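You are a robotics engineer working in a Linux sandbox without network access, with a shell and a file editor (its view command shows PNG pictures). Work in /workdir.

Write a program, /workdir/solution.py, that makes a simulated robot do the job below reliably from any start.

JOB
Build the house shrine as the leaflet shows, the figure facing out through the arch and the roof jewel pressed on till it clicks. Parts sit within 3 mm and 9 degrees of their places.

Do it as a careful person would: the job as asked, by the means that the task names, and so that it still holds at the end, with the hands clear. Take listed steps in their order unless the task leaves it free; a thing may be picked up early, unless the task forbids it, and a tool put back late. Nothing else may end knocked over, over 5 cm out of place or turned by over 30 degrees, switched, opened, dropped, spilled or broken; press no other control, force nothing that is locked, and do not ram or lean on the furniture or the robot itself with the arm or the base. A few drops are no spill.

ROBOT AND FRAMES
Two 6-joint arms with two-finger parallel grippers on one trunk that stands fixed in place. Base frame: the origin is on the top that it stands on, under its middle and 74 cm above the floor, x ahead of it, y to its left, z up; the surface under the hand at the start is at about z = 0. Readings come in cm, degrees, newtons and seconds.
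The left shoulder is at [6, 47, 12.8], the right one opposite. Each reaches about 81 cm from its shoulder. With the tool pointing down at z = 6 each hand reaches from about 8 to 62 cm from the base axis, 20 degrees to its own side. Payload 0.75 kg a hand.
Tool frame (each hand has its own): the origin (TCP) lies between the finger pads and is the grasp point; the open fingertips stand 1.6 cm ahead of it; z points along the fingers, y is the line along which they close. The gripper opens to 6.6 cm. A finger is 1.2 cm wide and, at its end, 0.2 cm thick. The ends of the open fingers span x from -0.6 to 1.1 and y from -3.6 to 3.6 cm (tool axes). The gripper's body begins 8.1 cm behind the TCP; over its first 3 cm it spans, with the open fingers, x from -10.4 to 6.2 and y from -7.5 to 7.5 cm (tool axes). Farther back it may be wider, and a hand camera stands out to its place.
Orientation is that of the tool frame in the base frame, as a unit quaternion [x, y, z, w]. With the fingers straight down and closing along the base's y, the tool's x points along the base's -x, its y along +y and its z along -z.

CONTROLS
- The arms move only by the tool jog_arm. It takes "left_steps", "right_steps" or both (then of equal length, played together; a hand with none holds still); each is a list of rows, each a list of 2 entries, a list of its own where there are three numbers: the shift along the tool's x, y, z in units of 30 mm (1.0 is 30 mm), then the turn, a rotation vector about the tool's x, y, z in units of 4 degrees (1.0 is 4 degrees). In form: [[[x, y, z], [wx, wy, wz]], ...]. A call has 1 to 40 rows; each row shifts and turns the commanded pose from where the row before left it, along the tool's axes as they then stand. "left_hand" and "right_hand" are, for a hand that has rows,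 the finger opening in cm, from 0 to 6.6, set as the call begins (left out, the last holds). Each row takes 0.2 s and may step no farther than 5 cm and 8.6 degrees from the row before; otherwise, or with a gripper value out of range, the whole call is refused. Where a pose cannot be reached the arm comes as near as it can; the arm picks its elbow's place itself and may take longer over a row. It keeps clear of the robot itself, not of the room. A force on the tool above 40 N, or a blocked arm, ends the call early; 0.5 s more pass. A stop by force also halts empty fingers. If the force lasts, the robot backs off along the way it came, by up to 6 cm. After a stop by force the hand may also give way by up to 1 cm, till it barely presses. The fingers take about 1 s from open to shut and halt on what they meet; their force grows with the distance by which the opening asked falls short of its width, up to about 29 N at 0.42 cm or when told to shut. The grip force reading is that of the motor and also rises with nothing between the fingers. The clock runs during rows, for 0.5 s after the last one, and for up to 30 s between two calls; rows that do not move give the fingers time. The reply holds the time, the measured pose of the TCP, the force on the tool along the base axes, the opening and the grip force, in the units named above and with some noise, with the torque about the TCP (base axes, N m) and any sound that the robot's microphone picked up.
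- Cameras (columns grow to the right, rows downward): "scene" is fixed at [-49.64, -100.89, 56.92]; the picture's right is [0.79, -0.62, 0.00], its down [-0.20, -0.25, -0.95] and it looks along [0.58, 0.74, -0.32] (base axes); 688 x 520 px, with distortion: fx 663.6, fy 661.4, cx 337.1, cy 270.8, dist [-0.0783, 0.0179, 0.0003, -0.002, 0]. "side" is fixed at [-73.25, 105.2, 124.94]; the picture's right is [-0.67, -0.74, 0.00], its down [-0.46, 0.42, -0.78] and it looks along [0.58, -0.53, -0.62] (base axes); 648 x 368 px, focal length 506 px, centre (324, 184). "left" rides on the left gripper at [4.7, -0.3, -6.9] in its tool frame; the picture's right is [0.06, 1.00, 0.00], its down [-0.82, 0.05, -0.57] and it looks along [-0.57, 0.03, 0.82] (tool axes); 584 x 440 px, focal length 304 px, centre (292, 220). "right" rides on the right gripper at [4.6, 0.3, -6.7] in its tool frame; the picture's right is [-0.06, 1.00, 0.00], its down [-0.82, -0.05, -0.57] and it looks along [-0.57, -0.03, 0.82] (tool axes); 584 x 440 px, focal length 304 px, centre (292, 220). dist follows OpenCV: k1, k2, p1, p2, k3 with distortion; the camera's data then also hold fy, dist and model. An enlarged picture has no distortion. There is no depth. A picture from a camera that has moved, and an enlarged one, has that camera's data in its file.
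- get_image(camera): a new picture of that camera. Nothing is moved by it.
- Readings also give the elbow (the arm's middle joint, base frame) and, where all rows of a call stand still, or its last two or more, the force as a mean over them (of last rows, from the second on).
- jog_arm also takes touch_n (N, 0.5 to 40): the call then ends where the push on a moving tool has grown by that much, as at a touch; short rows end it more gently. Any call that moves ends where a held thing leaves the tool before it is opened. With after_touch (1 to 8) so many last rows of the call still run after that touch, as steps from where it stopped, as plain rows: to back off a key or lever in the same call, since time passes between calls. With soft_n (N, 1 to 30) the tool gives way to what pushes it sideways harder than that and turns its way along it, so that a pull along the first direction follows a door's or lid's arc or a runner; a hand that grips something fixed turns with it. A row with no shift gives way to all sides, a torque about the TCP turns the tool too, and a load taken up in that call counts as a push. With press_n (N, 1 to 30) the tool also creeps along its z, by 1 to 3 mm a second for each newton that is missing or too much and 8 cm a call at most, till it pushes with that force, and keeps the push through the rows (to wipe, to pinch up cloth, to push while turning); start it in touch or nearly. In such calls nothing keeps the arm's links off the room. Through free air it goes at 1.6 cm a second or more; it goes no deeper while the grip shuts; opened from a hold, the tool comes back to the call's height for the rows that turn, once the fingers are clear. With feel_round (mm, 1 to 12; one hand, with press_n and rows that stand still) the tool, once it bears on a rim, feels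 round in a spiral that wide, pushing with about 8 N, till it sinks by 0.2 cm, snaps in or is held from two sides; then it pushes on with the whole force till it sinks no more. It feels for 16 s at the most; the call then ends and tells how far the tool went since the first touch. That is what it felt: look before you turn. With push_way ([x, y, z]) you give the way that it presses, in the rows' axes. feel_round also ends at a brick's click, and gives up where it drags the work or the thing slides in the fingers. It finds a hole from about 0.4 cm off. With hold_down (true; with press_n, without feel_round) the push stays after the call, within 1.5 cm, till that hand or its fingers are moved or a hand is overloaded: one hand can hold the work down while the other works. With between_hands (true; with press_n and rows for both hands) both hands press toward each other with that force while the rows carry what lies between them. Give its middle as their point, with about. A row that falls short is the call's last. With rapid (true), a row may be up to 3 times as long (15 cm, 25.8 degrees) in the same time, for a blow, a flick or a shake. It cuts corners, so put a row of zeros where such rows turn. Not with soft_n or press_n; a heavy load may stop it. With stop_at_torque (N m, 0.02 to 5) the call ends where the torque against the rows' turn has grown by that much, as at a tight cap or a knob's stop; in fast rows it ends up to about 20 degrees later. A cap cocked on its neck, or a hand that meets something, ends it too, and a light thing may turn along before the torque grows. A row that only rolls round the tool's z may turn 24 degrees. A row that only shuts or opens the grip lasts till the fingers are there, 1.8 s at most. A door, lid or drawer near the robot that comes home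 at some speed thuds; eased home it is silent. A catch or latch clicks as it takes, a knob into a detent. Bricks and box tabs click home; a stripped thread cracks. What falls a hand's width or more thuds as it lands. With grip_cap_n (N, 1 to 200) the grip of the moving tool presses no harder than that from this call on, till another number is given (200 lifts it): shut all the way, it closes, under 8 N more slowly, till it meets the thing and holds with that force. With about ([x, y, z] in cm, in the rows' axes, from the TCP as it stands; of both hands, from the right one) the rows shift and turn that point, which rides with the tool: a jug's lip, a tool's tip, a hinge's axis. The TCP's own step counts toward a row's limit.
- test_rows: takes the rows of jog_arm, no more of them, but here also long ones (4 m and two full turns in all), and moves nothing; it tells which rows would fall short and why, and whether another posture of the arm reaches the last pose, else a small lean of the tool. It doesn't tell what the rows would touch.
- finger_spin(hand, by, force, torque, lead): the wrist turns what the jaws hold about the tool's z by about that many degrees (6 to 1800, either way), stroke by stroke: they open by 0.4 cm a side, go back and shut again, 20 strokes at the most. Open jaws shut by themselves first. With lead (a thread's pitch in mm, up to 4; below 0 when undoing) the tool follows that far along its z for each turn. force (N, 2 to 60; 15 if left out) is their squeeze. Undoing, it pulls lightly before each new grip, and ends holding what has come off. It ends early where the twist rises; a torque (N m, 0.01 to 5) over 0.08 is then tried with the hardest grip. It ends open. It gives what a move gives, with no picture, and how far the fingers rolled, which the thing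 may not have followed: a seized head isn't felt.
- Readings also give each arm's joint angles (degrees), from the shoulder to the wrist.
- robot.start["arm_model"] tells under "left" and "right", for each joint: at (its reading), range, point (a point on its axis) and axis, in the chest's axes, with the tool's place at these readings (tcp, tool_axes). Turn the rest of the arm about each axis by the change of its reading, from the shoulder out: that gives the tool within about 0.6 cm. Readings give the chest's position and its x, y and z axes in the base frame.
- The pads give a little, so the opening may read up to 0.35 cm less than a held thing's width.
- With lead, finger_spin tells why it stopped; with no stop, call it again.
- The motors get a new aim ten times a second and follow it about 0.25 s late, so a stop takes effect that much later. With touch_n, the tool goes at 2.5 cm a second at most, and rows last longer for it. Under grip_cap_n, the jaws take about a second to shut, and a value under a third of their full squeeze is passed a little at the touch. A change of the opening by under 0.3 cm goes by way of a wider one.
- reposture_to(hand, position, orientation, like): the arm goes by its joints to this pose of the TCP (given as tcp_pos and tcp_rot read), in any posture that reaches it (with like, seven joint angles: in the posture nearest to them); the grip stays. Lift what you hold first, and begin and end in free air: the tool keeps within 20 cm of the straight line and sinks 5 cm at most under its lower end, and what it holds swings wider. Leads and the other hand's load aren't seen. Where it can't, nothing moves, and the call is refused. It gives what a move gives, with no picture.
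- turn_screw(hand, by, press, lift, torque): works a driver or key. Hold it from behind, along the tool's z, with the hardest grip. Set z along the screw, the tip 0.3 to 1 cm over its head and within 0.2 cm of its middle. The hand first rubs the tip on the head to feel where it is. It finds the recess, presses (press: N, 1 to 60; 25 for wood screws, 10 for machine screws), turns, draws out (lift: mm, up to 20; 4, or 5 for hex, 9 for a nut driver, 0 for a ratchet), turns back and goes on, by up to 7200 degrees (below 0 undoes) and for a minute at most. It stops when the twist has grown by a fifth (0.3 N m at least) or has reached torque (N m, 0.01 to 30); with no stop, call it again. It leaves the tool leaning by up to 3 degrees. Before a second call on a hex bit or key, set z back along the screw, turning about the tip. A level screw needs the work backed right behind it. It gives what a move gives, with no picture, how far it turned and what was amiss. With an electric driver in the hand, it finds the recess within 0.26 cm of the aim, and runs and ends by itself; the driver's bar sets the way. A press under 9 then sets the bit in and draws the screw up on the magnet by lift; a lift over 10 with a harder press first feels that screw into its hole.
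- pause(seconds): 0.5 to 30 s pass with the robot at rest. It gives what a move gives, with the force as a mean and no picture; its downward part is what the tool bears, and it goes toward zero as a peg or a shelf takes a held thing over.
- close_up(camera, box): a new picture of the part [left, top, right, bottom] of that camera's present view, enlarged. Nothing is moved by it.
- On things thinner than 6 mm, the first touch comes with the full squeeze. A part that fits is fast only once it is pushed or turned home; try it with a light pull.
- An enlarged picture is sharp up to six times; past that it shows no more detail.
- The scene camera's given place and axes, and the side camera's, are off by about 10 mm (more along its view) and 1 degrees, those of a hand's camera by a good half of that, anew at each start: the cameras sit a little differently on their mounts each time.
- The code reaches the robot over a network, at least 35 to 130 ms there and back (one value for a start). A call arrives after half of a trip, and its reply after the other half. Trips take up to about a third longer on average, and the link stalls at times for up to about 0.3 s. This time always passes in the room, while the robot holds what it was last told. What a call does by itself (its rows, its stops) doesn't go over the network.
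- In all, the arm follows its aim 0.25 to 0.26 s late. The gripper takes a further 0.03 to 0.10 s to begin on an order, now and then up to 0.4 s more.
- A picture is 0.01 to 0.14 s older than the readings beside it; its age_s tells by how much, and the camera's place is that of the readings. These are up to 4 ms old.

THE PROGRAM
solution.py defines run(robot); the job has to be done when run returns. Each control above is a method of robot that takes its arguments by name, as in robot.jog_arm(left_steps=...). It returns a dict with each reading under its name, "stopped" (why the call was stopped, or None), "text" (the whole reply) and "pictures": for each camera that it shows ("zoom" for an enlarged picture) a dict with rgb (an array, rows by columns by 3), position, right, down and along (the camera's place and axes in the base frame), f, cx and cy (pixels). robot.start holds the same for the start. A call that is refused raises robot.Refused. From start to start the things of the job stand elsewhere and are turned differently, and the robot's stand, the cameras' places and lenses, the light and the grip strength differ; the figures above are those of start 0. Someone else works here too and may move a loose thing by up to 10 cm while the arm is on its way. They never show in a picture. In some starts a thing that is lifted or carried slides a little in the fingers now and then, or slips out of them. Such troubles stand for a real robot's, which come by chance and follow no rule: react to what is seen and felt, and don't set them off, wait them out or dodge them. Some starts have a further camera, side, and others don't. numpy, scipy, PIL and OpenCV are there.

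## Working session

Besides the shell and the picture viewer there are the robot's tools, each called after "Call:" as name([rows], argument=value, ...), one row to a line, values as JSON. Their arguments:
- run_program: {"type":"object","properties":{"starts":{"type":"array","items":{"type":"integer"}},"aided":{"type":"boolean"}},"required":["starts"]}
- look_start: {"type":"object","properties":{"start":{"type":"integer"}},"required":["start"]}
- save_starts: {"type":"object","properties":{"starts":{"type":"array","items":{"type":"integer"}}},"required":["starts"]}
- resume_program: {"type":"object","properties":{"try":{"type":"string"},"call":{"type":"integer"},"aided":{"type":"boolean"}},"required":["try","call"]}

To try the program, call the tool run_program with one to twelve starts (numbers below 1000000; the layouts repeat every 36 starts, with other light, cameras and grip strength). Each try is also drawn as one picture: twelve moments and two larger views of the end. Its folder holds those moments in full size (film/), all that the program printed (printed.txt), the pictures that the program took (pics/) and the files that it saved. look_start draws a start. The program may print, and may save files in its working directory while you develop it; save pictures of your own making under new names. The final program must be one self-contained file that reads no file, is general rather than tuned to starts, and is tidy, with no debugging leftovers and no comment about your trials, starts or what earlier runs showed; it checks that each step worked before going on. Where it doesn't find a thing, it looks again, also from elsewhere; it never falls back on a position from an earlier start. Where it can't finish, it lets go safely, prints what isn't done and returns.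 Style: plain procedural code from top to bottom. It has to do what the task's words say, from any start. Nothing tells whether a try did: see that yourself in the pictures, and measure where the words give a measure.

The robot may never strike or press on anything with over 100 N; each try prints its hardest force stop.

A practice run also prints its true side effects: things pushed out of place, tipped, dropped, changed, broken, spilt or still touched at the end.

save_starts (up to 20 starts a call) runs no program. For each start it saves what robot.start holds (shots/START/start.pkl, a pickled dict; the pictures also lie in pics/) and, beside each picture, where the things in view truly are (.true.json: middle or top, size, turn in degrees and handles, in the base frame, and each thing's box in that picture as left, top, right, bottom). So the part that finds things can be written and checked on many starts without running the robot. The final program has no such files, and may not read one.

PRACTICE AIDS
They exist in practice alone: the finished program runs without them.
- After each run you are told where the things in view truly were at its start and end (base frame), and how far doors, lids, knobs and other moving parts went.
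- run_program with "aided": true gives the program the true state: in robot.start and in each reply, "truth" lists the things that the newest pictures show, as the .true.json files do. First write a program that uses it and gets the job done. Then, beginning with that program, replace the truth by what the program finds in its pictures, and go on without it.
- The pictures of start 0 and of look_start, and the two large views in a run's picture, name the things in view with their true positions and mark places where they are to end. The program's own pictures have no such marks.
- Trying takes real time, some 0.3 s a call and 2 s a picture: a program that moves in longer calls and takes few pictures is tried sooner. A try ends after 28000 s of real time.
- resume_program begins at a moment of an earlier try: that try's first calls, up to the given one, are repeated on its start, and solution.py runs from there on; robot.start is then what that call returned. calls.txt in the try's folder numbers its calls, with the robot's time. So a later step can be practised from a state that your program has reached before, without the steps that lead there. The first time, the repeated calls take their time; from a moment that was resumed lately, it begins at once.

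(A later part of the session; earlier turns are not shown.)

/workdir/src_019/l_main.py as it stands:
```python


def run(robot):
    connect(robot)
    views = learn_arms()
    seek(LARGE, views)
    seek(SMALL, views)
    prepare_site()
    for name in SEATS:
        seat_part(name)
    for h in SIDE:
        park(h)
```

```bash
cd /workdir; cat src/j_handle.py
```

```text
# ---------------------------------------------------------------- fine moves, picking up and putting down

SWING = np.array([0.8, 0.0, 1.2, 0.8, 1.0, 0.8])  # degrees that take up each joint's slack
DRAG = np.array([0.18, 0.0, 0.4, 0.17, 0.25, 0.15])
STIFFNESS = np.radians([43, 265, 227, 10, 37, 10])  # N m to a degree
STROKE = 1.2
LOST = {}


def pinned(h, goal, point, shoulder):
    """Joint angles with the given shoulder angle that put a point of the tool where the goal pose has it."""
    q, weights = inverse(h, goal), np.array([50, 50, 50, 0.7, 0.7, 2.0])
    q[1] = shoulder
    for _ in range(4):
        tool, axes, points = chain(h, q)
        miss = np.r_[apply(goal, point) - apply(tool, point), np.degrees(between(tool, goal)[3:])]
        J = np.vstack([np.radians(np.cross(axes, apply(tool, point) - points).T), axes.T]) * (1, 0, 1, 1, 1, 1)
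        q = q + np.linalg.lstsq(J * weights[:, None], miss * weights, rcond=None)[0]
    return q


def poise(h, goal, point, height):
    """Bring the shoulder, the joint with most friction, to its angle at the goal while the tool stays at a height over that.
    It keeps still during the fine moves that follow, which steer the given point of the tool."""
    arm, wanted = ARM[h], inverse(h, goal)[1]
    for _ in range(5):
        off = wanted - arm['q'][1]
        if abs(off) < 0.4:
            break
        command = led(h, [pinned(h, raised(goal, height), point, wanted)])[0]
        command[1] = wanted + np.sign(off) * max(np.sign(off) * (arm['command'] - arm['q'])[1], 0.6)
        play(h, np.linspace(arm['command'], command, 3)[1:], 1)
    low, high = (pinned(h, raised(goal, z), point, arm['q'][1]) for z in (0, STROKE))
    back = np.where(high >= low, 1, -1)
    arm['stance'] = dict(point=point, shoulder=arm['q'][1], preload=back * np.maximum(SWING - np.abs(high - low), 0), bias=-back * DRAG, strokes=0)


def height_over(h, goal):
    point = ARM[h]['stance']['point']
    return apply(ARM[h]['tool'], point)[2] - apply(goal, point)[2]


def sink(h, goal, heights, gain=0.0, preloads=0.0, swing=0.0):
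    """Move finely through heights over the goal, the shoulder turning by swing. With a gain, the bias of the commands learns
    from where the move ends. Tells the height reached."""
    arm, stance, turns = ARM[h], ARM[h]['stance'], np.linspace(0, swing, len(heights) + 1)[1:]
    rows = np.array([pinned(h, raised(goal, z), stance['point'], arm['q'][1] + turn) for z, turn in zip(heights, turns)])
    rows += stance['bias'] + np.outer(preloads, stance['preload'])
    rows[:, 1] = stance['shoulder'] + turns
    play(h, rows)
    stance['shoulder'] += swing
    stance['bias'] += gain * (arm['command'] - arm['q'] - stance['bias'])
    return height_over(h, goal)


def stroke(h, goal, height, further=()):
    """Come down to a height over the goal with each joint's slack taken up the same way; learn from it, or go on through further heights."""
    stance, heights = ARM[h]['stance'], np.r_[height + STROKE * np.array([1, 0.6, 0.24, 0]), further]
    stance['strokes'] += 1
    return sink(h, goal, heights, 0 if further else max(1 / stance['strokes'], 0.3), [1, 0.6] + [0] * (len(heights) - 2))


def bear_down(h, goal, end, step=0.4):
    """Lower the tool to a height over the goal, never aiming far below where it is. Tells the height at which it has stopped."""
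    height, stalls = height_over(h, goal), 0
    while height > end + 0.1 and stalls < 2 and not LINK['clicked']:
        before, height = height, sink(h, goal, np.linspace(height, max(height - step, end - 0.1) - 0.15 * stalls, 4)[1:])
        stalls = stalls + 1 if before - height < 0.1 else 0
    return height


def glide(h, goal, end):
    """Lower the tool a long way, with the shoulder too, to about a height over the goal. Tells the height at which it has stopped."""
    height, stalls = height_over(h, goal), 0
    while height > end + 0.4 and stalls < 2:
        heights = np.linspace(height, max(height - 1.3, end), 5)[1:]
        swing = inverse(h, raised(goal, heights[-1]))[1] - ARM[h]['q'][1]
        before, height = height, sink(h, goal, heights, 0.5 * (stalls == 0), swing=swing / (1 + stalls))
        stalls = stalls + 1 if before - height < 0.15 else 0
    return height


def press(h, force):
    """Push straight down with about so many newtons."""
    arm, stance = ARM[h], ARM[h]['stance']
    tool, axes, points = chain(h, arm['q'])
    torques = -force * np.cross(axes, apply(tool, stance['point']) - points)[:, 2] / 100
    lead = np.where(SWING > 0, stance['bias'], BAND)
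    play(h, np.linspace(arm['command'], arm['q'] + lead + torques / STIFFNESS, 4)[1:])


def lift_hand(h, height, pace=0.4):
    """Go straight up, as far as the arm reaches."""
    path = straight(h, ARM[h]['tool'], raised(ARM[h]['tool'], height))
    path = [q for q in path if q[2] > LOWEST[2] - 6]
    if path:
        follow(h, [path], 1, pace)


def owner_of(name):
    return next((owner for owner, parts in STORED.items() if name in parts), name)


def beside(T, but=()):
    """The models and poses of the known things round a place."""
    return known([name for name, P in THINGS.items() if name in but or norm(P[:2, 3] - T[:2, 3]) > 24])


def sight(h, name):
    """Look at a thing from the hand that hovers over it, and note its exact place. Tells whether it is there."""
    owner = owner_of(name)
    family, T = [owner] + list(STORED.get(owner, {})), THINGS[owner]
    view = look(h, bounds(owner, T, 1.5))
    found = locate([view], whole(owner), T, spread((0.4, 0.4, 0.08), (0.3, 0.3, 1.0 if owner in STORED else 2.5)), beside(T, family))
    there = found['share'] > 0.35 and found['share'] + found['suits'] > 0.8
    if there:
        put(owner, found['T'])
    return there


def find_again(name):
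    """Search for a thing that is not where it was."""
    owner = owner_of(name)
    before = THINGS[owner]
    forget(owner)
    try:
        seek([owner], [], before[:3, 3])
    finally:
        put(owner, THINGS.get(owner, before))


def close_on(h, name, hold):
    """Lower the hand that hovers over a thing and shut it. Tells whether it holds the thing; if not, the hand is drawn up again."""
    arm, grip, goal = ARM[h], GRIPS[kind_of(name)], THINGS[name] @ hold
    poise(h, goal, PINCH, 2.8)
    sink(h, goal, (2.6, 2.1, 1.7), 1.0)
    sink(h, goal, (1.3, 0.9, 0.6), 0.6)
    if bear_down(h, goal, 0.0, 0.6) < 0.35:
        off = apply(inv(arm['tool']) @ goal, PINCH) - PINCH
        set_gap(h, 0, 5)
        if abs(arm['gap'] - grip.width + 0.1) < 0.25 + 0.08 * grip.width:
            STORED.get(owner_of(name), {}).pop(name, None)
            arm.update(held=(name, pose(off * (1, 0, 1)) @ inv(hold)), pinch=arm['gap'], skew=np.eye(4), origin=THINGS.pop(name))
            return True
        set_gap(h, grip.opening, 5)
    lift_hand(h, LIFT)
    return False


def grasp(name, target, rise):
    """Close a hand on a thing, with a grip that also suits its target. Gives the hand."""
    failed = []
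    for attempt in range(5):
        _, h, hold = choose_grip(name, target, rise, THINGS, failed)
        if h is None:
            raise Trouble('no grip on the %s is within reach' % name)
        tool = THINGS[name] @ hold
        park(other(h))
        set_gap(h, GRIPS[kind_of(name)].opening, 3)
        if not go(h, inverse(h, raised(tool, LIFT)), 3):
            failed.append(tool)
            continue
        if sight(h, name):
            if close_on(h, name, hold):
                return h
            failed.append(tool)
        find_again(name)
    raise Trouble('the %s could not be grasped' % name)


def held_pose(h):
    return ARM[h]['skew'] @ ARM[h]['tool'] @ ARM[h]['held'][1]


def carry(h, target, rise, shift):
    """Take the held part to its target plus a shift, at the handiest of its equivalent turns. Gives the target at that turn."""
    name, inside = ARM[h]['held']
    grip, ARM[h]['skew'] = GRIPS[kind_of(name)], np.eye(4)
    targets = np.array([target @ flat(0, 0, 0, turn) for turn in grip.turns])
    tools = targets @ inv(inside)
    cost = strain(h, tools, rise) + crowding(tools, rise, grip.opening, obstacles(h, partner=False))
    for n in np.argsort(cost)[:np.isfinite(cost).sum()]:
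        if fits_arm(h, name, tools[n], rise, THINGS) and go(h, inverse(h, moved(tools[n], shift))):
            return targets[n]
    raise Trouble('the place of the %s is out of reach' % name)


def release(h):
    """Take the strain off the held part, let go of it and draw the hand up."""
    arm = ARM[h]
    name, THINGS[arm['held'][0]] = arm['held'][0], held_pose(h)
    play(h, [arm['q'] + np.clip(arm['command'] - arm['q'], -BAND, BAND)], 1)
    arm['held'] = None
    set_gap(h, GRIPS[kind_of(name)].opening, 5)
    lift_hand(h, LIFT)


def put_down(h, place):
    """Stand the held part at a place on the table, or back where it came from."""
    name, inside = ARM[h]['held']
    place = carry(h, place, LIFT, (0, 0, 2.5))
    goal = place @ inv(inside)
    poise(h, goal, inside[:3, 3], 2.3)
    sink(h, goal, (2.0, 1.5, 1.0), 1.0)
    bear_down(h, goal, -0.3)
    release(h)
    THINGS[name] = pose((*THINGS[name][:2, 3], place[2, 3]), place[:3, :3])


def shift_aside(name, site):
    """Put a small part at a handier place on the table, if there is one. Tells whether it has been moved."""
    place = resting_place(name, site)
    if place is None:
        return False
    h = grasp(name, place, LIFT)
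    lift_hand(h, LIFT)
    put_down(h, place)
    if not sight(h, name):
        find_again(name)
    return True


def look_after_base():
    """Note where the base stands now, with all that is on it."""
    found = examine('base', THINGS['base'])[1]
    if found is None:
        find_again('base')
    put('base', level(THINGS['base'] if found is None else found))


def slide_base(site):
    """Draw the base over the table by its peg."""
    h = grasp('base', site, LIFT)
    inside = ARM[h]['held'][1]
    start = held_pose(h)
    follow(h, [inverse(h, way(start, flat(*site[:2, 3], start[2, 3], yaw_of(site)))[1:] @ inv(inside))], 2, 0.25)
    release(h)
    put('base', flat(*THINGS['base'][:2, 3], 0, yaw_of(site)))
    look_after_base()


def holder():
    return next((h for h in SIDE if ARM[h]['held']), None)


def draw_up(h):
    """Lift the held part clear of what it may stand in; note it as lost if it has left the fingers."""
    arm, name = ARM[h], ARM[h]['held'][0]
    over = between(THINGS['base'] @ SEATS[name], held_pose(h))
    if arm['gap'] < 0.9 * arm['pinch'] - 0.15:
        LOST[name], arm['held'] = arm['tool'][:3, 3] * (1, 1, 0), None
    lift_hand(h, max(seat_rise(name) - over[2], 1.0) if norm(over[:2]) < 3 else LIFT)


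def put_back(h):
    """Return what a hand still holds to where it was taken from."""
    if ARM[h]['held'] and ARM[h]['held'][0] == 'base':
        release(h)
    if ARM[h]['held']:
        draw_up(h)
    if ARM[h]['held']:
        put_down(h, ARM[h]['origin'])


def find_lost():
    for name in list(LOST):
        seek([name], [], LOST[name])
        del LOST[name]


def prepare_site():
    """Bring the base to where both arms can build on it."""
    for attempt in range(5):
        try:
            if attempt:
                for h in SIDE:
                    put_back(h)
                look_after_base()
                find_lost()
            site, blockers = building_site()
            if all(shift_aside(name, site) for name in blockers) and norm(between(THINGS['base'], site)) > 0.01:
                slide_base(site)
            if norm(between(THINGS['base'], site) * (1, 1, 1, 0, 0, 12)) < 1.5:
                return
        except Trouble as trouble:
            print(trouble)
```

```bash
cd /workdir; cat src/k_build.py src/l_main.py; cat exp/log.py; cat tr.sh; cat dev.py
```

```text
# ---------------------------------------------------------------- seating the parts

POSTS = ['post 1', 'post 2', 'post 3', 'post 4']
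STORED_FLAT = list(STORED['rack'])
PANELS = {'plain': POSTS[:2], 'lattice 1': POSTS[::2], 'lattice 2': POSTS[1::2], 'arch': POSTS[2:]}
# The parts that each part stands on or in; the others stand on the base itself.
SUPPORTS = dict(PANELS, figure=['lotus'], lid=['bowl'], ceiling=POSTS, roof=['ceiling'], jewel=['roof'])
# How far a part may lie off its known place in the hand, in cm along and degrees about the tool's axes.
CARRIED, MEASURED, PUSHED = ((0.2, 0.1, 0.2), (0.7, 2.0, 0.7)), ((0.1, 0.04, 0.1), (0.4, 0.8, 0.4)), ((0.06, 0.03, 0.08), (0.3, 2.0, 0.3))


def nearest_turn(name, T, like):
    """The equivalent of a part's pose that is turned most like another."""
    turns = GRIPS[kind_of(name)].turns
    off = yaw_of(like) - yaw_of(T)
    return T @ flat(0, 0, 0, off if turns == ROUND else off - wrap(off, 360 / len(turns)))


def seat_of(name):
    """Where a part has to go, given how its supports stand."""
    seat, supports = SEATS[name], SUPPORTS.get(name, [])
    if not supports:
        return THINGS['base'] @ seat
    meant, found = [], []
    for support in supports:
        point = seat[:3, 3] + (0, 0, GRIPS[kind_of(name)].depth)
        if len(supports) > 1:
            point[:2] = SEATS[support][:2, 3] + 0.16 * (name in PANELS) * (seat - SEATS[support])[:2, 3]
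        meant.append(point)
        found.append(apply(STORED['base'][support] @ inv(SEATS[support]), point))
    meant, found = np.array(meant), np.array(found)
    a, b = ((p - p.mean(0)) @ (1, 1j, 0) for p in (meant, found))
    turn = np.degrees(np.angle(np.vdot(a, b))) if len(supports) > 1 else yaw_of(STORED['base'][supports[0]]) * (0.5 if name == 'figure' else 1)
    return THINGS['base'] @ moved(seat, np.mean(found - meant, axis=0)) @ flat(0, 0, 0, turn)


def key_points(name, T):
    """The points of a part at a pose, and of its seat, that a camera should see."""
    kind = kind_of(name)
    a, b, _, _, _ = BLOCKS[kind][0]
    ring = np.array([(i * a, j * b, 0) for i, j in CORNERS]) * (0.7 if BLOCKS[kind][0][4] else 1.05)
    top = min(BLOCKS[kind][-1][3], GRIPS[kind].tip)
    mouth = raised(THINGS['base'] @ SEATS[name], GRIPS[kind].depth + 0.1)
    return np.r_[apply(T, ring + (0, 0, 0.5)), apply(T, ring + (0, 0, top)), apply(mouth, ring)]


def skewed_look(h, points, give):
    """A picture, placed by what is known of the arm's error at the shrine; give is the share of that error that may be left."""
    view = dict(look(h, points), skew=ARM[h]['skew'], give=give)
    move_view(view, view['skew'])
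    return view


def observe(h, name, T, stay, move, give=1.0):
    """Pictures of a part at the shrine: by the other hand from where it is and from a new place, and last by the hand at the part."""
    arm, g, points = ARM[h], other(h), key_points(name, T)
    centre, size = points.mean(0), norm(np.ptp(points, axis=0))
    frame = np.r_[points + (2.5, 2.5, 1.5), points - (2.5, 2.5, 2.5), points + (2.5, -2.5, 0), points - (2.5, -2.5, 0)]
    views = [skewed_look(g, frame, give)] if stay else []
    if move:
        if ARM[g]['gap'] < WIDE - 0.5:
            set_gap(g, WIDE, 2)
        hand, depth = hand_balls(GRIPS[kind_of(name)].opening, arm['held']), T[2, 3] - (THINGS['base'] @ SEATS[name])[2, 3]
        spare = np.concatenate([np.concatenate(arm_balls(h, inverse(h, raised(arm['tool'], z)), hand)) for z in (-depth, -depth / 2, 3)])
        ways = [camera(g)['T'][:3, 3] - centre] + [arm['tool'][:3, 0]] * (name in STORED_FLAT) if stay else [arm['tool'][:3, 1]]
        face(g, points, far=(14 + 0.5 * size, 22 + 0.7 * size), rise=(10, 35) if name in ('ceiling', 'roof') else (22, 48), skip=[name],
             unlike=[centre + direction * (1, 1, 0) for direction in ways], spare=spare)
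        ARM[g]['skew'] = np.eye(4)
        views.append(skewed_look(g, frame, max(give, 1.0)))
    for view in views:
        then = forward(h, view['partner'])
        view.update(drift=then @ inv(arm['tool']), hand=view['hand'] + [(fingers(arm['gap']), arm['skew'] @ then)])
    return views + [dict(skewed_look(h, frame, give), drift=np.eye(4))]


def anchor(view, name, guess, pivot, others):
    """Move a view so that it shows the shrine where that is noted. Gives the camera as a body that may give about the pivot."""
    base, shift, turn = THINGS['base'], 0.3 * view['give'], 0.5 * view['give']
    found = locate([view], whole('base', [name]), base, spread(shift, turn, lever=pivot - base[:3, 3]), others + [(SHAPES[kind_of(name)], guess)])
    view['anchored'] = found['share'] > 0.5
    M = base @ inv(found['T']) if view['anchored'] else np.eye(4)
    move_view(view, M)
    return dict(body(None, pose(pivot), spread(shift, turn)), T=M @ pose(pivot))


def gauge(name, views, guess, doubt, held, least, yaws=(0,)):
    """Measure a part at the shrine together with its supports and the errors of the arms. Gives its pose, or None where less than
    the least share of its edges is found."""
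    base, model, supports = THINGS['base'], SHAPES[kind_of(name)], SUPPORTS.get(name, [])
    others, pivot = beside(base, ['base', name] + list(STORED['base'])), key_points(name, guess)[-4:].mean(0)
    cameras = [anchor(view, name, guess, pivot, others) for view in views]
    keep = [n for n, view in enumerate(views) if view['anchored'] or held and view is views[-1]]
    if len(keep) < 1 + held:
        return None
    views, cameras = [views[n] for n in keep], [cameras[n] for n in keep]
    ride = cameras[-1]['T'] @ pose(-pivot) if held else np.eye(4)
    wider = doubt + spread(0.12 * views[-1]['give'], 0.2)
    part = recognise(views, model, ride @ guess, wider, yaws, others + [(whole('base', [name]), base)])
    part.update(guess=guess if len(yaws) == 1 else inv(ride) @ part['T'], doubt=doubt, held=held)
    bodies = [part, body(whole('base', [name] + supports), base, spread(0.005, 0.02))]
    bodies += [body(SHAPES[kind_of(s)], flat(*THINGS[s][:3, 3], yaw_of(THINGS[s])), spread(0.05, (0.8, 0.8, 2.0))) for s in supports]
    fit(views, bodies, others, cameras, (9, 6, 4, 3, 2.5) if name in PANELS else (6, 4, 3, 2.5))
    if part['share'] < least:
        return None
    for support, b in zip(supports, bodies[2:]):
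        STORED['base'][support] = nearest_turn(support, inv(base) @ b['T'], SEATS[support])
    for view, b in zip(views, cameras):
        ARM[view['arm']]['skew'] = b['T'] @ pose(-pivot) @ view['skew']
    put('base', base)
    return part['T']


def measure_held(h, stay, move, doubt, give, least=0.45, yaws=(0,)):
    """Find how the held part lies in the hand, and how the hand stands to the shrine. Tells whether the part was seen."""
    arm, name = ARM[h], ARM[h]['held'][0]
    views = observe(h, name, held_pose(h), stay, move, give)
    tool, T = arm['skew'] @ arm['tool'], held_pose(h)
    T = gauge(name, views, T, spread(*doubt, tool[:3, :3], apply(tool, PINCH) - T[:3, 3]), True, least, yaws)
    if T is not None:
        arm['held'] = (name, inv(arm['skew'] @ arm['tool']) @ T)
    return T is not None


def goal_of(h, seat):
    """The tool's pose, as it is read, when the held part sits in the seat."""
    name, inside = ARM[h]['held']
    return inv(ARM[h]['skew']) @ nearest_turn(name, seat, held_pose(h)) @ inv(inside)


def misfit(name, T):
    """How far a part's pose is off its seat: sideways, upward (cm) and turned (degrees)."""
    seat = seat_of(name)
    off = between(seat, nearest_turn(name, T, seat))
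    return norm(off[:2]), off[2], np.degrees(norm(off[3:]))


def line_up(h, roving):
    """Measure the held part over its seat and learn the stroke that will take it in; a roving partner looks from two new places.
    Gives the seat."""
    name = ARM[h]['held'][0]
    depth, yaws = GRIPS[kind_of(name)].depth, dict(lotus=(-30, -15, 0, 15, 30), figure=(-20, 0, 20)).get(name, [0])
    if not any(measure_held(h, n > 0 or not roving, n > 0 or roving, [np.multiply(d, 1 + n) for d in CARRIED], 1 + n / 2, yaws=yaws) for n in range(3)):
        raise Trouble('the %s is not seen at the shrine' % name)
    goal = goal_of(h, seat_of(name))
    poise(h, raised(goal, depth - 0.3), ARM[h]['held'][1][:3, 3], 2.4)
    for _ in range(3):
        stroke(h, goal, depth + 1.0)
    if not measure_held(h, True, roving, MEASURED, 0.4, yaws=[yaw / 2 for yaw in yaws]):
        measure_held(h, True, True, CARRIED, 1.0, yaws=yaws)
    stroke(h, goal_of(h, seat_of(name)), depth + 0.7)
    return seat_of(name)


def feed_panel(h, seat):
    """Feed a panel down its grooves. Tells whether both have taken it: one that has missed turns in the fingers or pushes a post aside."""
    name, inside = ARM[h]['held']
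    for _ in range(7):
        measure_held(h, True, False, PUSHED, 0.3, 0.35)
        goal, tops = goal_of(h, seat), [apply(THINGS[post], (0, 0, 13)) for post in PANELS[name]]
        height, twist = height_over(h, goal), np.degrees(between(inside, ARM[h]['held'][1])[4])
        if abs(twist) > 1.6 or (norm(tops[0] - tops[1]) - 9) * height / 12 > 0.22:
            return False
        if height < 9.6:
            glide(h, goal, 0.7)
            return True
        end = height - (0.35 if height > 11.7 else 0.7)
        if (bear_down(h, goal, end, 0.35) > end + 0.22) if height > 11.2 else (glide(h, goal, 8.7) > 9.5):
            return False
    return False


def click_home(h):
    """Press the held jewel on, a little harder each time, till it clicks."""
    for force in (6, 9, 12):
        if not LINK['clicked']:
            press(h, force)


def insert(h, seat):
    """Lower the lined-up part into its seat. Tells whether it can be let go there."""
    name = ARM[h]['held'][0]
    depth = GRIPS[kind_of(name)].depth
    stroke(h, goal_of(h, seat), depth + 0.35, [depth + z for z in (0.35, 0.15, 0.0, -0.15, -0.35)])
    if name in PANELS and not feed_panel(h, seat):
        return False
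    bear_down(h, goal_of(h, seat), -0.2)
    if LINK['clicked']:
        return True
    measure_held(h, True, False, PUSHED, 0.4, 0.35)
    side, up, _ = misfit(name, held_pose(h))
    if name in PANELS:
        return True
    if side > 0.35 or up > depth - 0.27:
        return False
    if name == 'jewel':
        click_home(h)
        return True
    if up > 0.2:
        press(h, 6)
    return misfit(name, held_pose(h))[1] < 0.35


def set_in(h):
    """Take the held part to the shrine, and try till it is in its seat."""
    name = ARM[h]['held'][0]
    kind, seat = kind_of(name), seat_of(name)
    away = unit((seat - THINGS['base'] @ SEATS['halo'])[:3, 3] * (1, 1, 0)) * (kind in ('lotus', 'figure', 'post'))
    carry(h, seat, seat_rise(name), away + (0, 0, GRIPS[kind].depth + 2.2))
    for attempt in range(10):
        seat = line_up(h, attempt % 2 == 0)
        if insert(h, seat):
            return
        lift_hand(h, GRIPS[kind].depth + 2.0 - height_over(h, goal_of(h, seat)))
    raise Trouble('the %s does not go into its seat' % name)


def confirm(h, name):
    """Look at a part that has been let go, and note how it stands on the shrine. Tells whether it is in its seat."""
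    guess = nearest_turn(name, seat_of(name), THINGS[name])
    for n in range(3):
        T = gauge(name, observe(h, name, guess, True, n > 0), guess, spread(0.12 * (1 + n), 1.5 * (1 + n)), False, 0.5 - 0.1 * n)
        if T is not None and (n == 2 or np.all(np.less(misfit(name, T), (0.3, 0.3, 8)))):
            base = THINGS['base']
            STORED['base'][name] = nearest_turn(name, inv(base) @ T, SEATS[name])
            put('base', level(nudge(base, sum(between(base, inv(ARM[g]['skew']) @ base) for g in SIDE) / 4)))
            return np.all(np.less(misfit(name, THINGS[name]), (0.35, 0.35, 9)))
    LOST[name] = THINGS.pop(name)[:3, 3]
    return False


def fetch(name):
    """Take a part up from wherever it is. Gives the hand."""
    find_lost()
    seat, rise, on_shrine = seat_of(name), seat_rise(name), name in STORED['base']
    if name in SMALL and not on_shrine and choose_grip(name, seat, rise, THINGS)[0] > 7:
        shift_aside(name, THINGS['base'])
    h = grasp(name, seat, rise)
    lift_hand(h, rise if on_shrine else LIFT)
    return h


def seat_part(name):
    """Put a part in its place on the shrine."""
    for attempt in range(4):
        try:
            if attempt:
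                if holder():
                    draw_up(holder())
                look_after_base()
            h = holder() or fetch(name)
            set_in(h)
            release(h)
            seated = confirm(h, name)
            if LINK['clicked'] if name == 'jewel' else seated:
                return
        except Trouble as trouble:
            print(trouble)
    raise Trouble('the %s is not in its seat' % name)


# ---------------------------------------------------------------- the job

FAILURES = (Trouble, ArithmeticError, LookupError, ValueError, cv2.error)


def let_go(h):
    """Lower what a hand still holds onto whatever is under it, and open the fingers."""
    if ARM[h]['held']:
        name, inside = ARM[h]['held']
        goal = raised(ARM[h]['tool'], -held_pose(h)[2, 3])
        poise(h, ARM[h]['tool'], inside[:3, 3], 0.0)
        glide(h, goal, 0.0)
        release(h)


def run(robot):
    connect(robot)
    done = []
    try:
        views = learn_arms()
        seek(LARGE, views)
        seek(SMALL, views)
        prepare_site()
        for name in SEATS:
            seat_part(name)
            done.append(name)
    except FAILURES + (robot.Refused,) as failure:
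        print('Stopped:', failure)
    for step, h in product((put_back, let_go, park), SIDE):
        try:
            step(h)
        except FAILURES + (robot.Refused,) as failure:
            print('While clearing the hands:', failure)
    left = [name for name in SEATS if name not in done]
    print('Not done: ' + ', '.join(left) if left else 'The shrine is built, and the jewel has clicked.')


# ---- development logging (not part of the final program)
import os, resource, pickle, time, traceback, zlib
np.set_printoptions(precision=2, suppress=True, linewidth=200)
DEV = dict(calls=0, n=0, out=None)
DEG = np.array([1, 1, 1, 57.296, 57.296, 57.296])
_print = print


def print(*a):
    if DEV['out'] is None:
        DEV['out'] = open('trace.txt', 'a')
    _print('%6.1f #%d' % (LINK['reply']['time_s'], DEV['calls']), *a, file=DEV['out'], flush=True)
    if 'MOCK' in globals():
        _print('%6.1f' % LINK['reply']['time_s'], *a, flush=True)


class Counted:
    def __init__(s, robot):
        s.r, s.start, s.Refused = robot, robot.start, robot.Refused

    def __getattr__(s, k):
        def f(**a):
            r = getattr(s.r, k)(**a)
            DEV['calls'] += 1
            extra = [l for l in r['text'].split('\n') if not l.startswith(('left_', 'right_', 'chest', 'time_s'))]
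            if k == 'jog_arm' and (r['stopped'] or any('sound' in l or 'hear' in l or 'click' in l or 'thud' in l for l in extra)):
                print('   !!', (r['stopped'] or '')[:90], [l for l in extra if 'heard' in l])
< truncated lines 327-400 >
...not None else 'LOW', '%.2f' % part['share'], np.round(part['counts'][:, 0] / np.maximum(part['counts'][:, 1], 1), 2),
              'moved', between(B @ guess, B @ part['T']) * DEG, 'off', off, 'sd', np.sqrt(np.diag(seen['C'])[:3]) * 10, *tops)
    else:
        print('  gauge', n, name, 'FAILED', marks)
    return T


@wrapped('examine')
def _(inner, name, T):
    before = pickle.dumps(state())
    views, found = inner(name, T)
    record('examine', name=name, views=[slim(v) for v in views], guess=T, T=found, state=before)
    return views, found


@wrapped('sight')
def _(inner, h, name):
    owner = owner_of(name)
    T, before, seen = THINGS[owner], pickle.dumps(state()), {}
    old = globals()['locate']

    def spy(views, *a):
        seen.update(view=slim(views[0]), found=old(views, *a))
        return seen['found']
    globals()['locate'] = spy
    there = inner(h, name)
    globals()['locate'] = old
    n = record('sight', name=name, h=h, views=[seen['view']], state=before, T=seen['found']['T'])
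    print('  sight', n, name, h, there, 'share %.2f suits %.2f' % (seen['found']['share'], seen['found']['suits']), between(T, seen['found']['T']) * DEG)
    return there


@wrapped('poise')
def _(inner, h, goal, point, height):
    calls = DEV['calls']
    inner(h, goal, point, height)
    print('  poise', DEV['calls'] - calls, miss_of(h, goal), 'q', np.round(ARM[h]['q']))


@wrapped('sink')
def _(inner, h, goal, heights, *a, **k):
    height = inner(h, goal, heights, *a, **k)
    m = miss_of(h, goal)
    print('    sink %.2f: %.2f' % (heights[-1], height), m[[0, 1, 3, 4, 5]], 'fz', LINK['reply'][h + '_ft_force'][2])
    return height


@wrapped('press')
def _(inner, h, force):
    before = apply(ARM[h]['tool'], ARM[h]['stance']['point'])
    inner(h, force)
    print('    press', force, apply(ARM[h]['tool'], ARM[h]['stance']['point']) - before, LINK['reply'][h + '_ft_force'], LINK['clicked'])


for _name in ('insert', 'feed_panel', 'confirm'):
    @wrapped(_name)
    def _(inner, *a, _name=_name):
        result = inner(*a)
        print('  >>', _name, result)
        DEV['score'] += dict(insert='.x', feed_panel=('', 'f'), confirm=('', 'C'))[_name][not result]
        return result


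@wrapped('grasp')
def _(inner, name, target, rise):
    h = inner(name, target, rise)
    print('  grasped', name, h, 'gap', ARM[h]['gap'], LINK['reply'][h + '_gripper_force'], 'tilt %.0f' % (180 - lean_of(ARM[h]['tool'])))
    return h


@wrapped('building_site')
def _(inner):
    site, blockers = inner()
    print('site', THINGS['base'][:2, 3], round(yaw_of(THINGS['base'])), '->', site[:2, 3], round(yaw_of(site)), blockers)
    return site, blockers


@wrapped('seat_part')
def _(inner, name):
    if DEV.get('parts') and kind_of(name) not in DEV['parts'] or name in STORED['base']:
        return
    if LINK['reply']['time_s'] > DEV['limit']:
        raise Trouble('time limit')
    print('=====', name)
    DEV['score'] += ' ' + name[:2]
    try:
        inner(name)
    except Exception:
        print(traceback.format_exc())
        raise
    checkpoint(name)
    if name == DEV.get('last'):
        raise Trouble('last part')


@wrapped('prepare_site')
def _(inner):
    if not STORED['base']:
        checkpoint('survey')
        inner()
        checkpoint('site')


@wrapped('learn_arms')
def _(inner):
    if not DEV.get('resume'):
        return inner()
    load_state(DEV['resume'])
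    take_in(LINK['robot'].start)
    return []


@wrapped('run')
def _(inner, robot):
    DEV.update(score='', limit=DEV.get('limit', 3000))
    tag = os.environ.get('FROM')
    if tag:
        MOCK.__dict__.update(pickle.load(open('mock_%s.pkl' % tag.replace(' ', ''), 'rb')))
        MOCK.cpu = 0
        MOCK.start.update(MOCK.reply())
        DEV.update(resume='state_%s.pkl' % tag.replace(' ', ''), last=os.environ.get('TO'))
    inner(Counted(robot))
    _print('built', len(STORED['base']), LINK['clicked'], DEV['score'], 'cpu %.0f' % time.process_time(), 'MB', resource.getrusage(0).ru_maxrss // 1024)
#!/bin/bash
# tr.sh RUN [from-pattern] : compact trace
sed -n "/${2:-.}/,\$p" runs/$1/trace.txt | grep -v "sink\|poise\|CHECKP\|^  File\|^    \S\|^  *[~^]\|^$" | sed 's/ sd \[[^]]*\]//; s/  */ /g' | cut -c1-${3:-190}
import pickle,glob,os,json
def load(names):
    for n in names: exec(compile(open(f'/workdir/src/{n}.py').read(),n,'exec'),globals())
load([os.path.basename(f)[:-3] for f in sorted(glob.glob('/workdir/src/*.py'))])
from mont import mont,lab
np.set_printoptions(precision=2,suppress=True,linewidth=170)
def white(im):
    a=im[:200].reshape(-1,3).astype(np.float32);k=(a.max(1)-a.min(1)<.25*a.mean(1))&(a.mean(1)>60)&(a.mean(1)<200)
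    return np.median(a[k],0) if k.sum()>500 else np.float32([125,122,116])
def mkview(p,hand=(),w=None):
    R=np.c_[p['right'],p['down'],p['along']];U,_,V=np.linalg.svd(R)
    return dict(T=pose(p['position'],U@V),f=p['f'],c=np.array([p['cx'],p['cy']]),img=p['rgb'],layers={},hand=list(hand),white=white(p['rgb']) if w is None else w)
def draw(view,model,T,others=(),im=None,col=(0,255,0),k=1,spacing=4):
    if im is None: im=cv2.resize(view['img'][...,::-1],None,fx=k,fy=k,interpolation=cv2.INTER_CUBIC)
    m=outline(view,model,T,list(others)+view['hand'],spacing)
    for u in project(view,apply(T,m['points']))*k-.5:
        if 0<=u[0]<im.shape[1]-1 and 0<=u[1]<im.shape[0]-1: im[int(round(u[1])),int(round(u[0]))]=col
    return im
def fit_dims(build,P,free,views,poses,reaches=(8,5,3,2.5,2),prior=None,others=None,sig=.5):
    "joint fit of dimensions and one pose per view"
    P=dict(P);P0=dict(P);poses=list(poses);G=list(poses);prior=spread(2,8) if prior is None else prior
    nf=len(free)
    for reach in reaches:
        M=build(P);dM=[build({**P,k:P[k]+1e-3}) for k in free]
        n=nf+6*len(views);H=np.zeros((n,n));g=np.zeros(n);info=[]
        for i,k in enumerate(free): H[i,i]+=1/sig**2; g[i]+=(P0[k]-P[k])/sig**2
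        for v,view in enumerate(views):
            T=poses[v];m=outline(view,M,T,view['hand']+(others(v,T) if others else []),4);tg,w=match(view,m,T,reach)
            pts=apply(T,m['points']);miss=np.sum((tg-project(view,pts))*m['across'],1)
            Jp=pixel_rates(view,pts,m['across'],T[:3,3])
            J=np.zeros((len(miss),n));J[:,nf+6*v:nf+6*v+6]=Jp
            for i,Mi in enumerate(dM):
                p=np.array([Mi[s[0]]['points'][s[1]]*(1-t)+Mi[s[0]]['points'][s[2]]*t for s,t in zip(m['source'],m['t'])])
                J[:,i]=np.sum(((p-m['points'])/1e-3)@T[:3,:3].T*Jp[:,:3],1)
            ww=w/(1+(miss/(.4*reach))**2)**2/4
            H+=J.T@(J*ww[:,None]);g+=J.T@(ww*miss)
            s=slice(nf+6*v,nf+6*v+6);H[s,s]+=prior;g[s]+=prior@between(T,G[v])
            info.append(round(float(np.mean(w*(abs(miss)<1.5))),2))
        x=np.linalg.solve(H,g)
        for i,k in enumerate(free): P[k]+=x[i]
        poses=[nudge(T,x[nf+6*v:nf+6*v+6]) for v,T in enumerate(poses)]
    sd=np.sqrt(np.diag(np.linalg.inv(H)))
    print({k:f'{P[k]:.3f}({sd[i]:.3f})' for i,k in enumerate(free)},info)
    return P,poses
def pnp(view,obj,pix):
    K=np.array([[view['f'],0,view['c'][0]],[0,view['f'],view['c'][1]],[0,0,1]])
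    ok,r,t=cv2.solvePnP(np.array(obj,float),np.array(pix,float),K,None,flags=cv2.SOLVEPNP_SQPNP)
    return view['T']@pose(t.ravel(),from_vec(r.ravel()))
def search2d(view,model,T,radius=40,others=()):
    m=outline(view,model,T,list(others)+view['hand']);at=project(view,apply(T,m['points']))
    off,raw=edge_strength(view,m,at,radius*1.45);raw=raw/(raw+.05)
    g=np.arange(-radius,radius+1,2.);S=np.stack(np.meshgrid(g,g),-1).reshape(-1,2)
    k=np.clip(np.round((S@m['across'].T-off[0])/(off[1]-off[0])).astype(int),0,len(off)-1)
    s=S[raw[np.arange(len(at)),k].mean(1).argmax()]
    c=apply(T,m['points']).mean(0);r=from_vec(np.cross(unit(c-view['T'][:3,3]),unit(rays(view,project(view,c)+s))))
    e=view['T'][:3,3];return pose(e-r@e,r)@T
def fit_dims2(build,P,free,groups,poses,prior,reaches=(8,5,3,2.5,2),sig=.5,guess=None,others=None):
    "groups: list of lists of views sharing one pose; build(P,view)"
    P=dict(P);P0=dict(P);poses=list(poses);G=list(guess or poses);nf=len(free)
    for reach in reaches:
        n=nf+6*len(groups);H=np.zeros((n,n));g=np.zeros(n);info=[]
        for i,k in enumerate(free): H[i,i]+=1/sig**2; g[i]+=(P0[k]-P[k])/sig**2
        for v,grp in enumerate(groups):
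            T=poses[v];s=slice(nf+6*v,nf+6*v+6);H[s,s]+=prior;g[s]+=prior@between(T,G[v]);sh=[]
            for view in grp:
                M=build(P,view);dM=[build({**P,k:P[k]+1e-3},view) for k in free]
                m=outline(view,M,T,view['hand']+(others(view,T) if others else []),4)
                if len(m['t'])<3: continue
                tg,w=match(view,m,T,reach)
                pts=apply(T,m['points']);miss=np.sum((tg-project(view,pts))*m['across'],1)
                Jp=pixel_rates(view,pts,m['across'],T[:3,3])
                J=np.zeros((len(miss),n));J[:,s]=Jp
                for i,Mi in enumerate(dM):
                    p=np.array([Mi[s_[0]]['points'][s_[1]]*(1-t)+Mi[s_[0]]['points'][s_[2]]*t for s_,t in zip(m['source'],m['t'])])
                    J[:,i]=np.sum(((p-m['points'])/1e-3)@T[:3,:3].T*Jp[:,:3],1)
                ww=w/(1+(miss/(.4*reach))**2)**2/4
                H+=J.T@(J*ww[:,None]);g+=J.T@(ww*miss);sh.append(np.mean(w*(abs(miss)<1.5)))
            info.append(round(float(np.mean(sh)),2))
        x=np.linalg.solve(H,g)
        for i,k in enumerate(free): P[k]+=x[i]
        poses=[nudge(T,x[nf+6*v:nf+6*v+6]) for v,T in enumerate(poses)]
    sd=np.sqrt(np.diag(np.linalg.inv(H)))
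    print(' '.join(f'{k}={P[k]:.3f}({sd[i]:.3f})' for i,k in enumerate(free)),info)
    return P,poses
def readT(r,h): return pose(r[h+'_tcp_pos'],Rotation.from_quat(r[h+'_tcp_rot']).as_matrix())
DEG=np.array([1,1,1,57.296,57.296,57.296])
MOUNT0={h:pose((4.7,-0.28*s,-6.85),Rotation.from_euler('ZYZ',[176.55*s,35.1,-90],degrees=True).as_matrix()) for h,s in SIDE.items()}
def fit_mount(ls,h):
    "ls: log entries; returns camera pose in tool frame"
    T=None
    vs=[]
    for l in ls:
        v=mkview(l['pic']);v['T']=np.eye(4);v['img']=v['img'][:265];vs.append((v,l['r'][h+'_finger_gap']))
    F=[solid(apply(inv(MOUNT0[h]),p['points']),'black',False) for p in fingers(vs[0][1],False)]
    T,s,_=locate([v for v,g in vs],F,np.eye(4),spread((.4,.4,.8),.5))
    return MOUNT0[h]@inv(T),s
def restore(path):
    "load a log of e6 kind: sets ARM/SHOULDER/THINGS, returns log with usable views"
    L=pickle.load(open(path if path.endswith('.pkl') else path+'/log.pkl','rb'))
    for h in SIDE: ARM[h].update(L['ARM'][h]); SHOULDER[h][:]=L['SHOULDER'][h]
    THINGS.clear(); THINGS.update(L['THINGS'])
    for k in ('views','close'):
        for v in L.get(k) or []:
            v['layers']={}; v['hand']=[(fingers(v['gap']),forward(v['arm'],v['read']+ARM[v['arm']]['offset']))]
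    return L
_LOGS={}
def closeup(s,i,run='015'):
    "view i of a start, and the pose of its part"
    if (s,run) not in _LOGS: _LOGS[s,run]=restore(f'runs/{run}_start{s}')
    L=_LOGS[s,run];v=L['close'][i]
    for h in SIDE: ARM[h].update(L['ARM'][h]); SHOULDER[h][:]=L['SHOULDER'][h]
    if 'P' not in v:
        if v['held']:
            tool=forward(other(v['arm']),v['partner']);v['P']=tool@v['held'][1];v['hand']=v['hand']+[(fingers(v['pgap']),tool)]
        elif v['own']: v['P']=v['hand'][0][1]@v['own'][1]
        else: v['P']=L['THINGS'].get(v['name'],v['T0'])
    return v,v['P']
def rect(v,T,w,z0,z1,k=80,axis=None,off=0,step=.5):
    e=apply(inv(T),v['T'][:3,3]);n=unit(e*(1,1,0)) if axis is None else np.array(axis,float)*np.sign(np.dot(axis,e));u=np.cross((0,0,1),n)
    X,Z=np.meshgrid(np.arange(-w,w,1/k)+.5/k,np.arange(z1,z0,-1/k)-.5/k)
    im=sample(v['img'][...,::-1].copy(),project(v,apply(T,X[...,None]*u+Z[...,None]*np.array([0,0,1])+n*off)))
    im=np.uint8(255*(im/255.)**.75);g=im.copy()
    for x in np.arange(-np.floor(w),w,step): cv2.line(g,(int((x+w)*k),0),(int((x+w)*k),im.shape[0]),(0,255,0) if abs(x-round(x))<.01 else (255,200,0))
    for z in np.arange(np.ceil(z0),z1,step):
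        cv2.line(g,(0,int((z1-z)*k)),(im.shape[1],int((z1-z)*k)),(0,255,0) if abs(z-round(z))<.01 else (255,200,0))
    im=cv2.addWeighted(im,.65,g,.35,0)
    for z in np.arange(np.ceil(z0),z1): cv2.putText(im,'%d'%z,(2,int((z1-z)*k)-2),0,.45,(255,255,255))
    cv2.putText(im,'el%d'%np.degrees(np.arcsin(unit(e-(0,0,(z0+z1)/2))[2])),(im.shape[1]-60,14),0,.5,(0,0,255),2)
    return im
def row(ims,out='/tmp/a.png',width=1900):
    rows,cur=[],[]
    for im in ims:
        if cur and sum(i.shape[1]+4 for i in cur)+im.shape[1]>width: rows.append(cur);cur=[]
        cur.append(im)
    rows.append(cur);R=[]
    for r in rows:
        H=max(i.shape[0] for i in r);a=np.hstack([cv2.copyMakeBorder(i,0,H-i.shape[0]+4,0,4,0) for i in r]);R.append(cv2.copyMakeBorder(a,0,0,0,max(0,width+4-a.shape[1]),0)[:,:width+4])
    cv2.imwrite(out,np.vstack(R))
def shrink(v,P,scale=30):
    k=min(1,scale*norm(P[:3,3]-v['T'][:3,3])/v['f'])
    return dict(v,img=cv2.resize(v['img'],None,fx=k,fy=k,interpolation=cv2.INTER_AREA),f=v['f']*k,c=v['c']*k,layers={})
def rec(run,n):
    "load a recorded gauge/sight: restores the state, returns the record with usable views"
    R=pickle.load(open(glob.glob(f'/workdir/runs/{run}/rec/{n:03d}_*')[0],'rb'));S=pickle.loads(R['state'])
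    for h in SIDE: ARM[h].update(S['ARM'][h]); SHOULDER[h][:]=S['SHOULDER'][h]
    for k in ('THINGS','STORED','ROOM'): globals()[k].clear(); globals()[k].update(S[k])
    for v in R['views']:
        v['img']=cv2.imdecode(v['img'],1);v['layers']={}
        if 'hands' in v: v['hand']=[(fingers(g),T) for g,T in zip((v['gap'],ARM[other(v['arm'])]['gap']),v['hands'])]
        else: v['hand']=[(fingers(v['gap']),forward(v['arm'],v['read']+ARM[v['arm']]['offset']))]
    return R
def regauge(run,n,k=1,marks=True):
    "replay a record; gives the record, the pose and pictures with the fitted outlines"
    R=rec(run,n);ims=[];name=R['name'];M=SHAPES[kind_of(name)]
    if R['kind']!='gauge':
        o=owner_of(name);T=R['T'] if R['T'] is not None else R['guess']
        return R,T,[draw(v,whole(o),T,k=k) for v in R['views']]
    T=gauge(name,R['views'],R['guess'],R['doubt'],R['held'],R['least'],R['yaws'])
    for v in R['views']:
        sh=(whole('base',[name]),THINGS['base']);P=R['guess'] if T is None else T;P=v['drift']@P if R['held'] else P
        if not marks: ims.append(cv2.resize(v['img'][...,::-1],None,fx=k,fy=k,interpolation=cv2.INTER_CUBIC));continue
        im=draw(v,*sh,[(M,P)],col=(255,255,0),k=k);ims.append(draw(v,M,P,[sh],im=im,k=k))
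    return R,T,ims
def state_of(run,tag):
    S=pickle.load(open(f'/workdir/runs/{run}/state_{tag}.pkl','rb'))
    for h in SIDE: ARM[h].update(S['ARM'][h]); SHOULDER[h][:]=S['SHOULDER'][h]
    for k in ('THINGS','STORED','ROOM','SEEN','LOST'): globals()[k].clear(); globals()[k].update(S[k])
    return S
```

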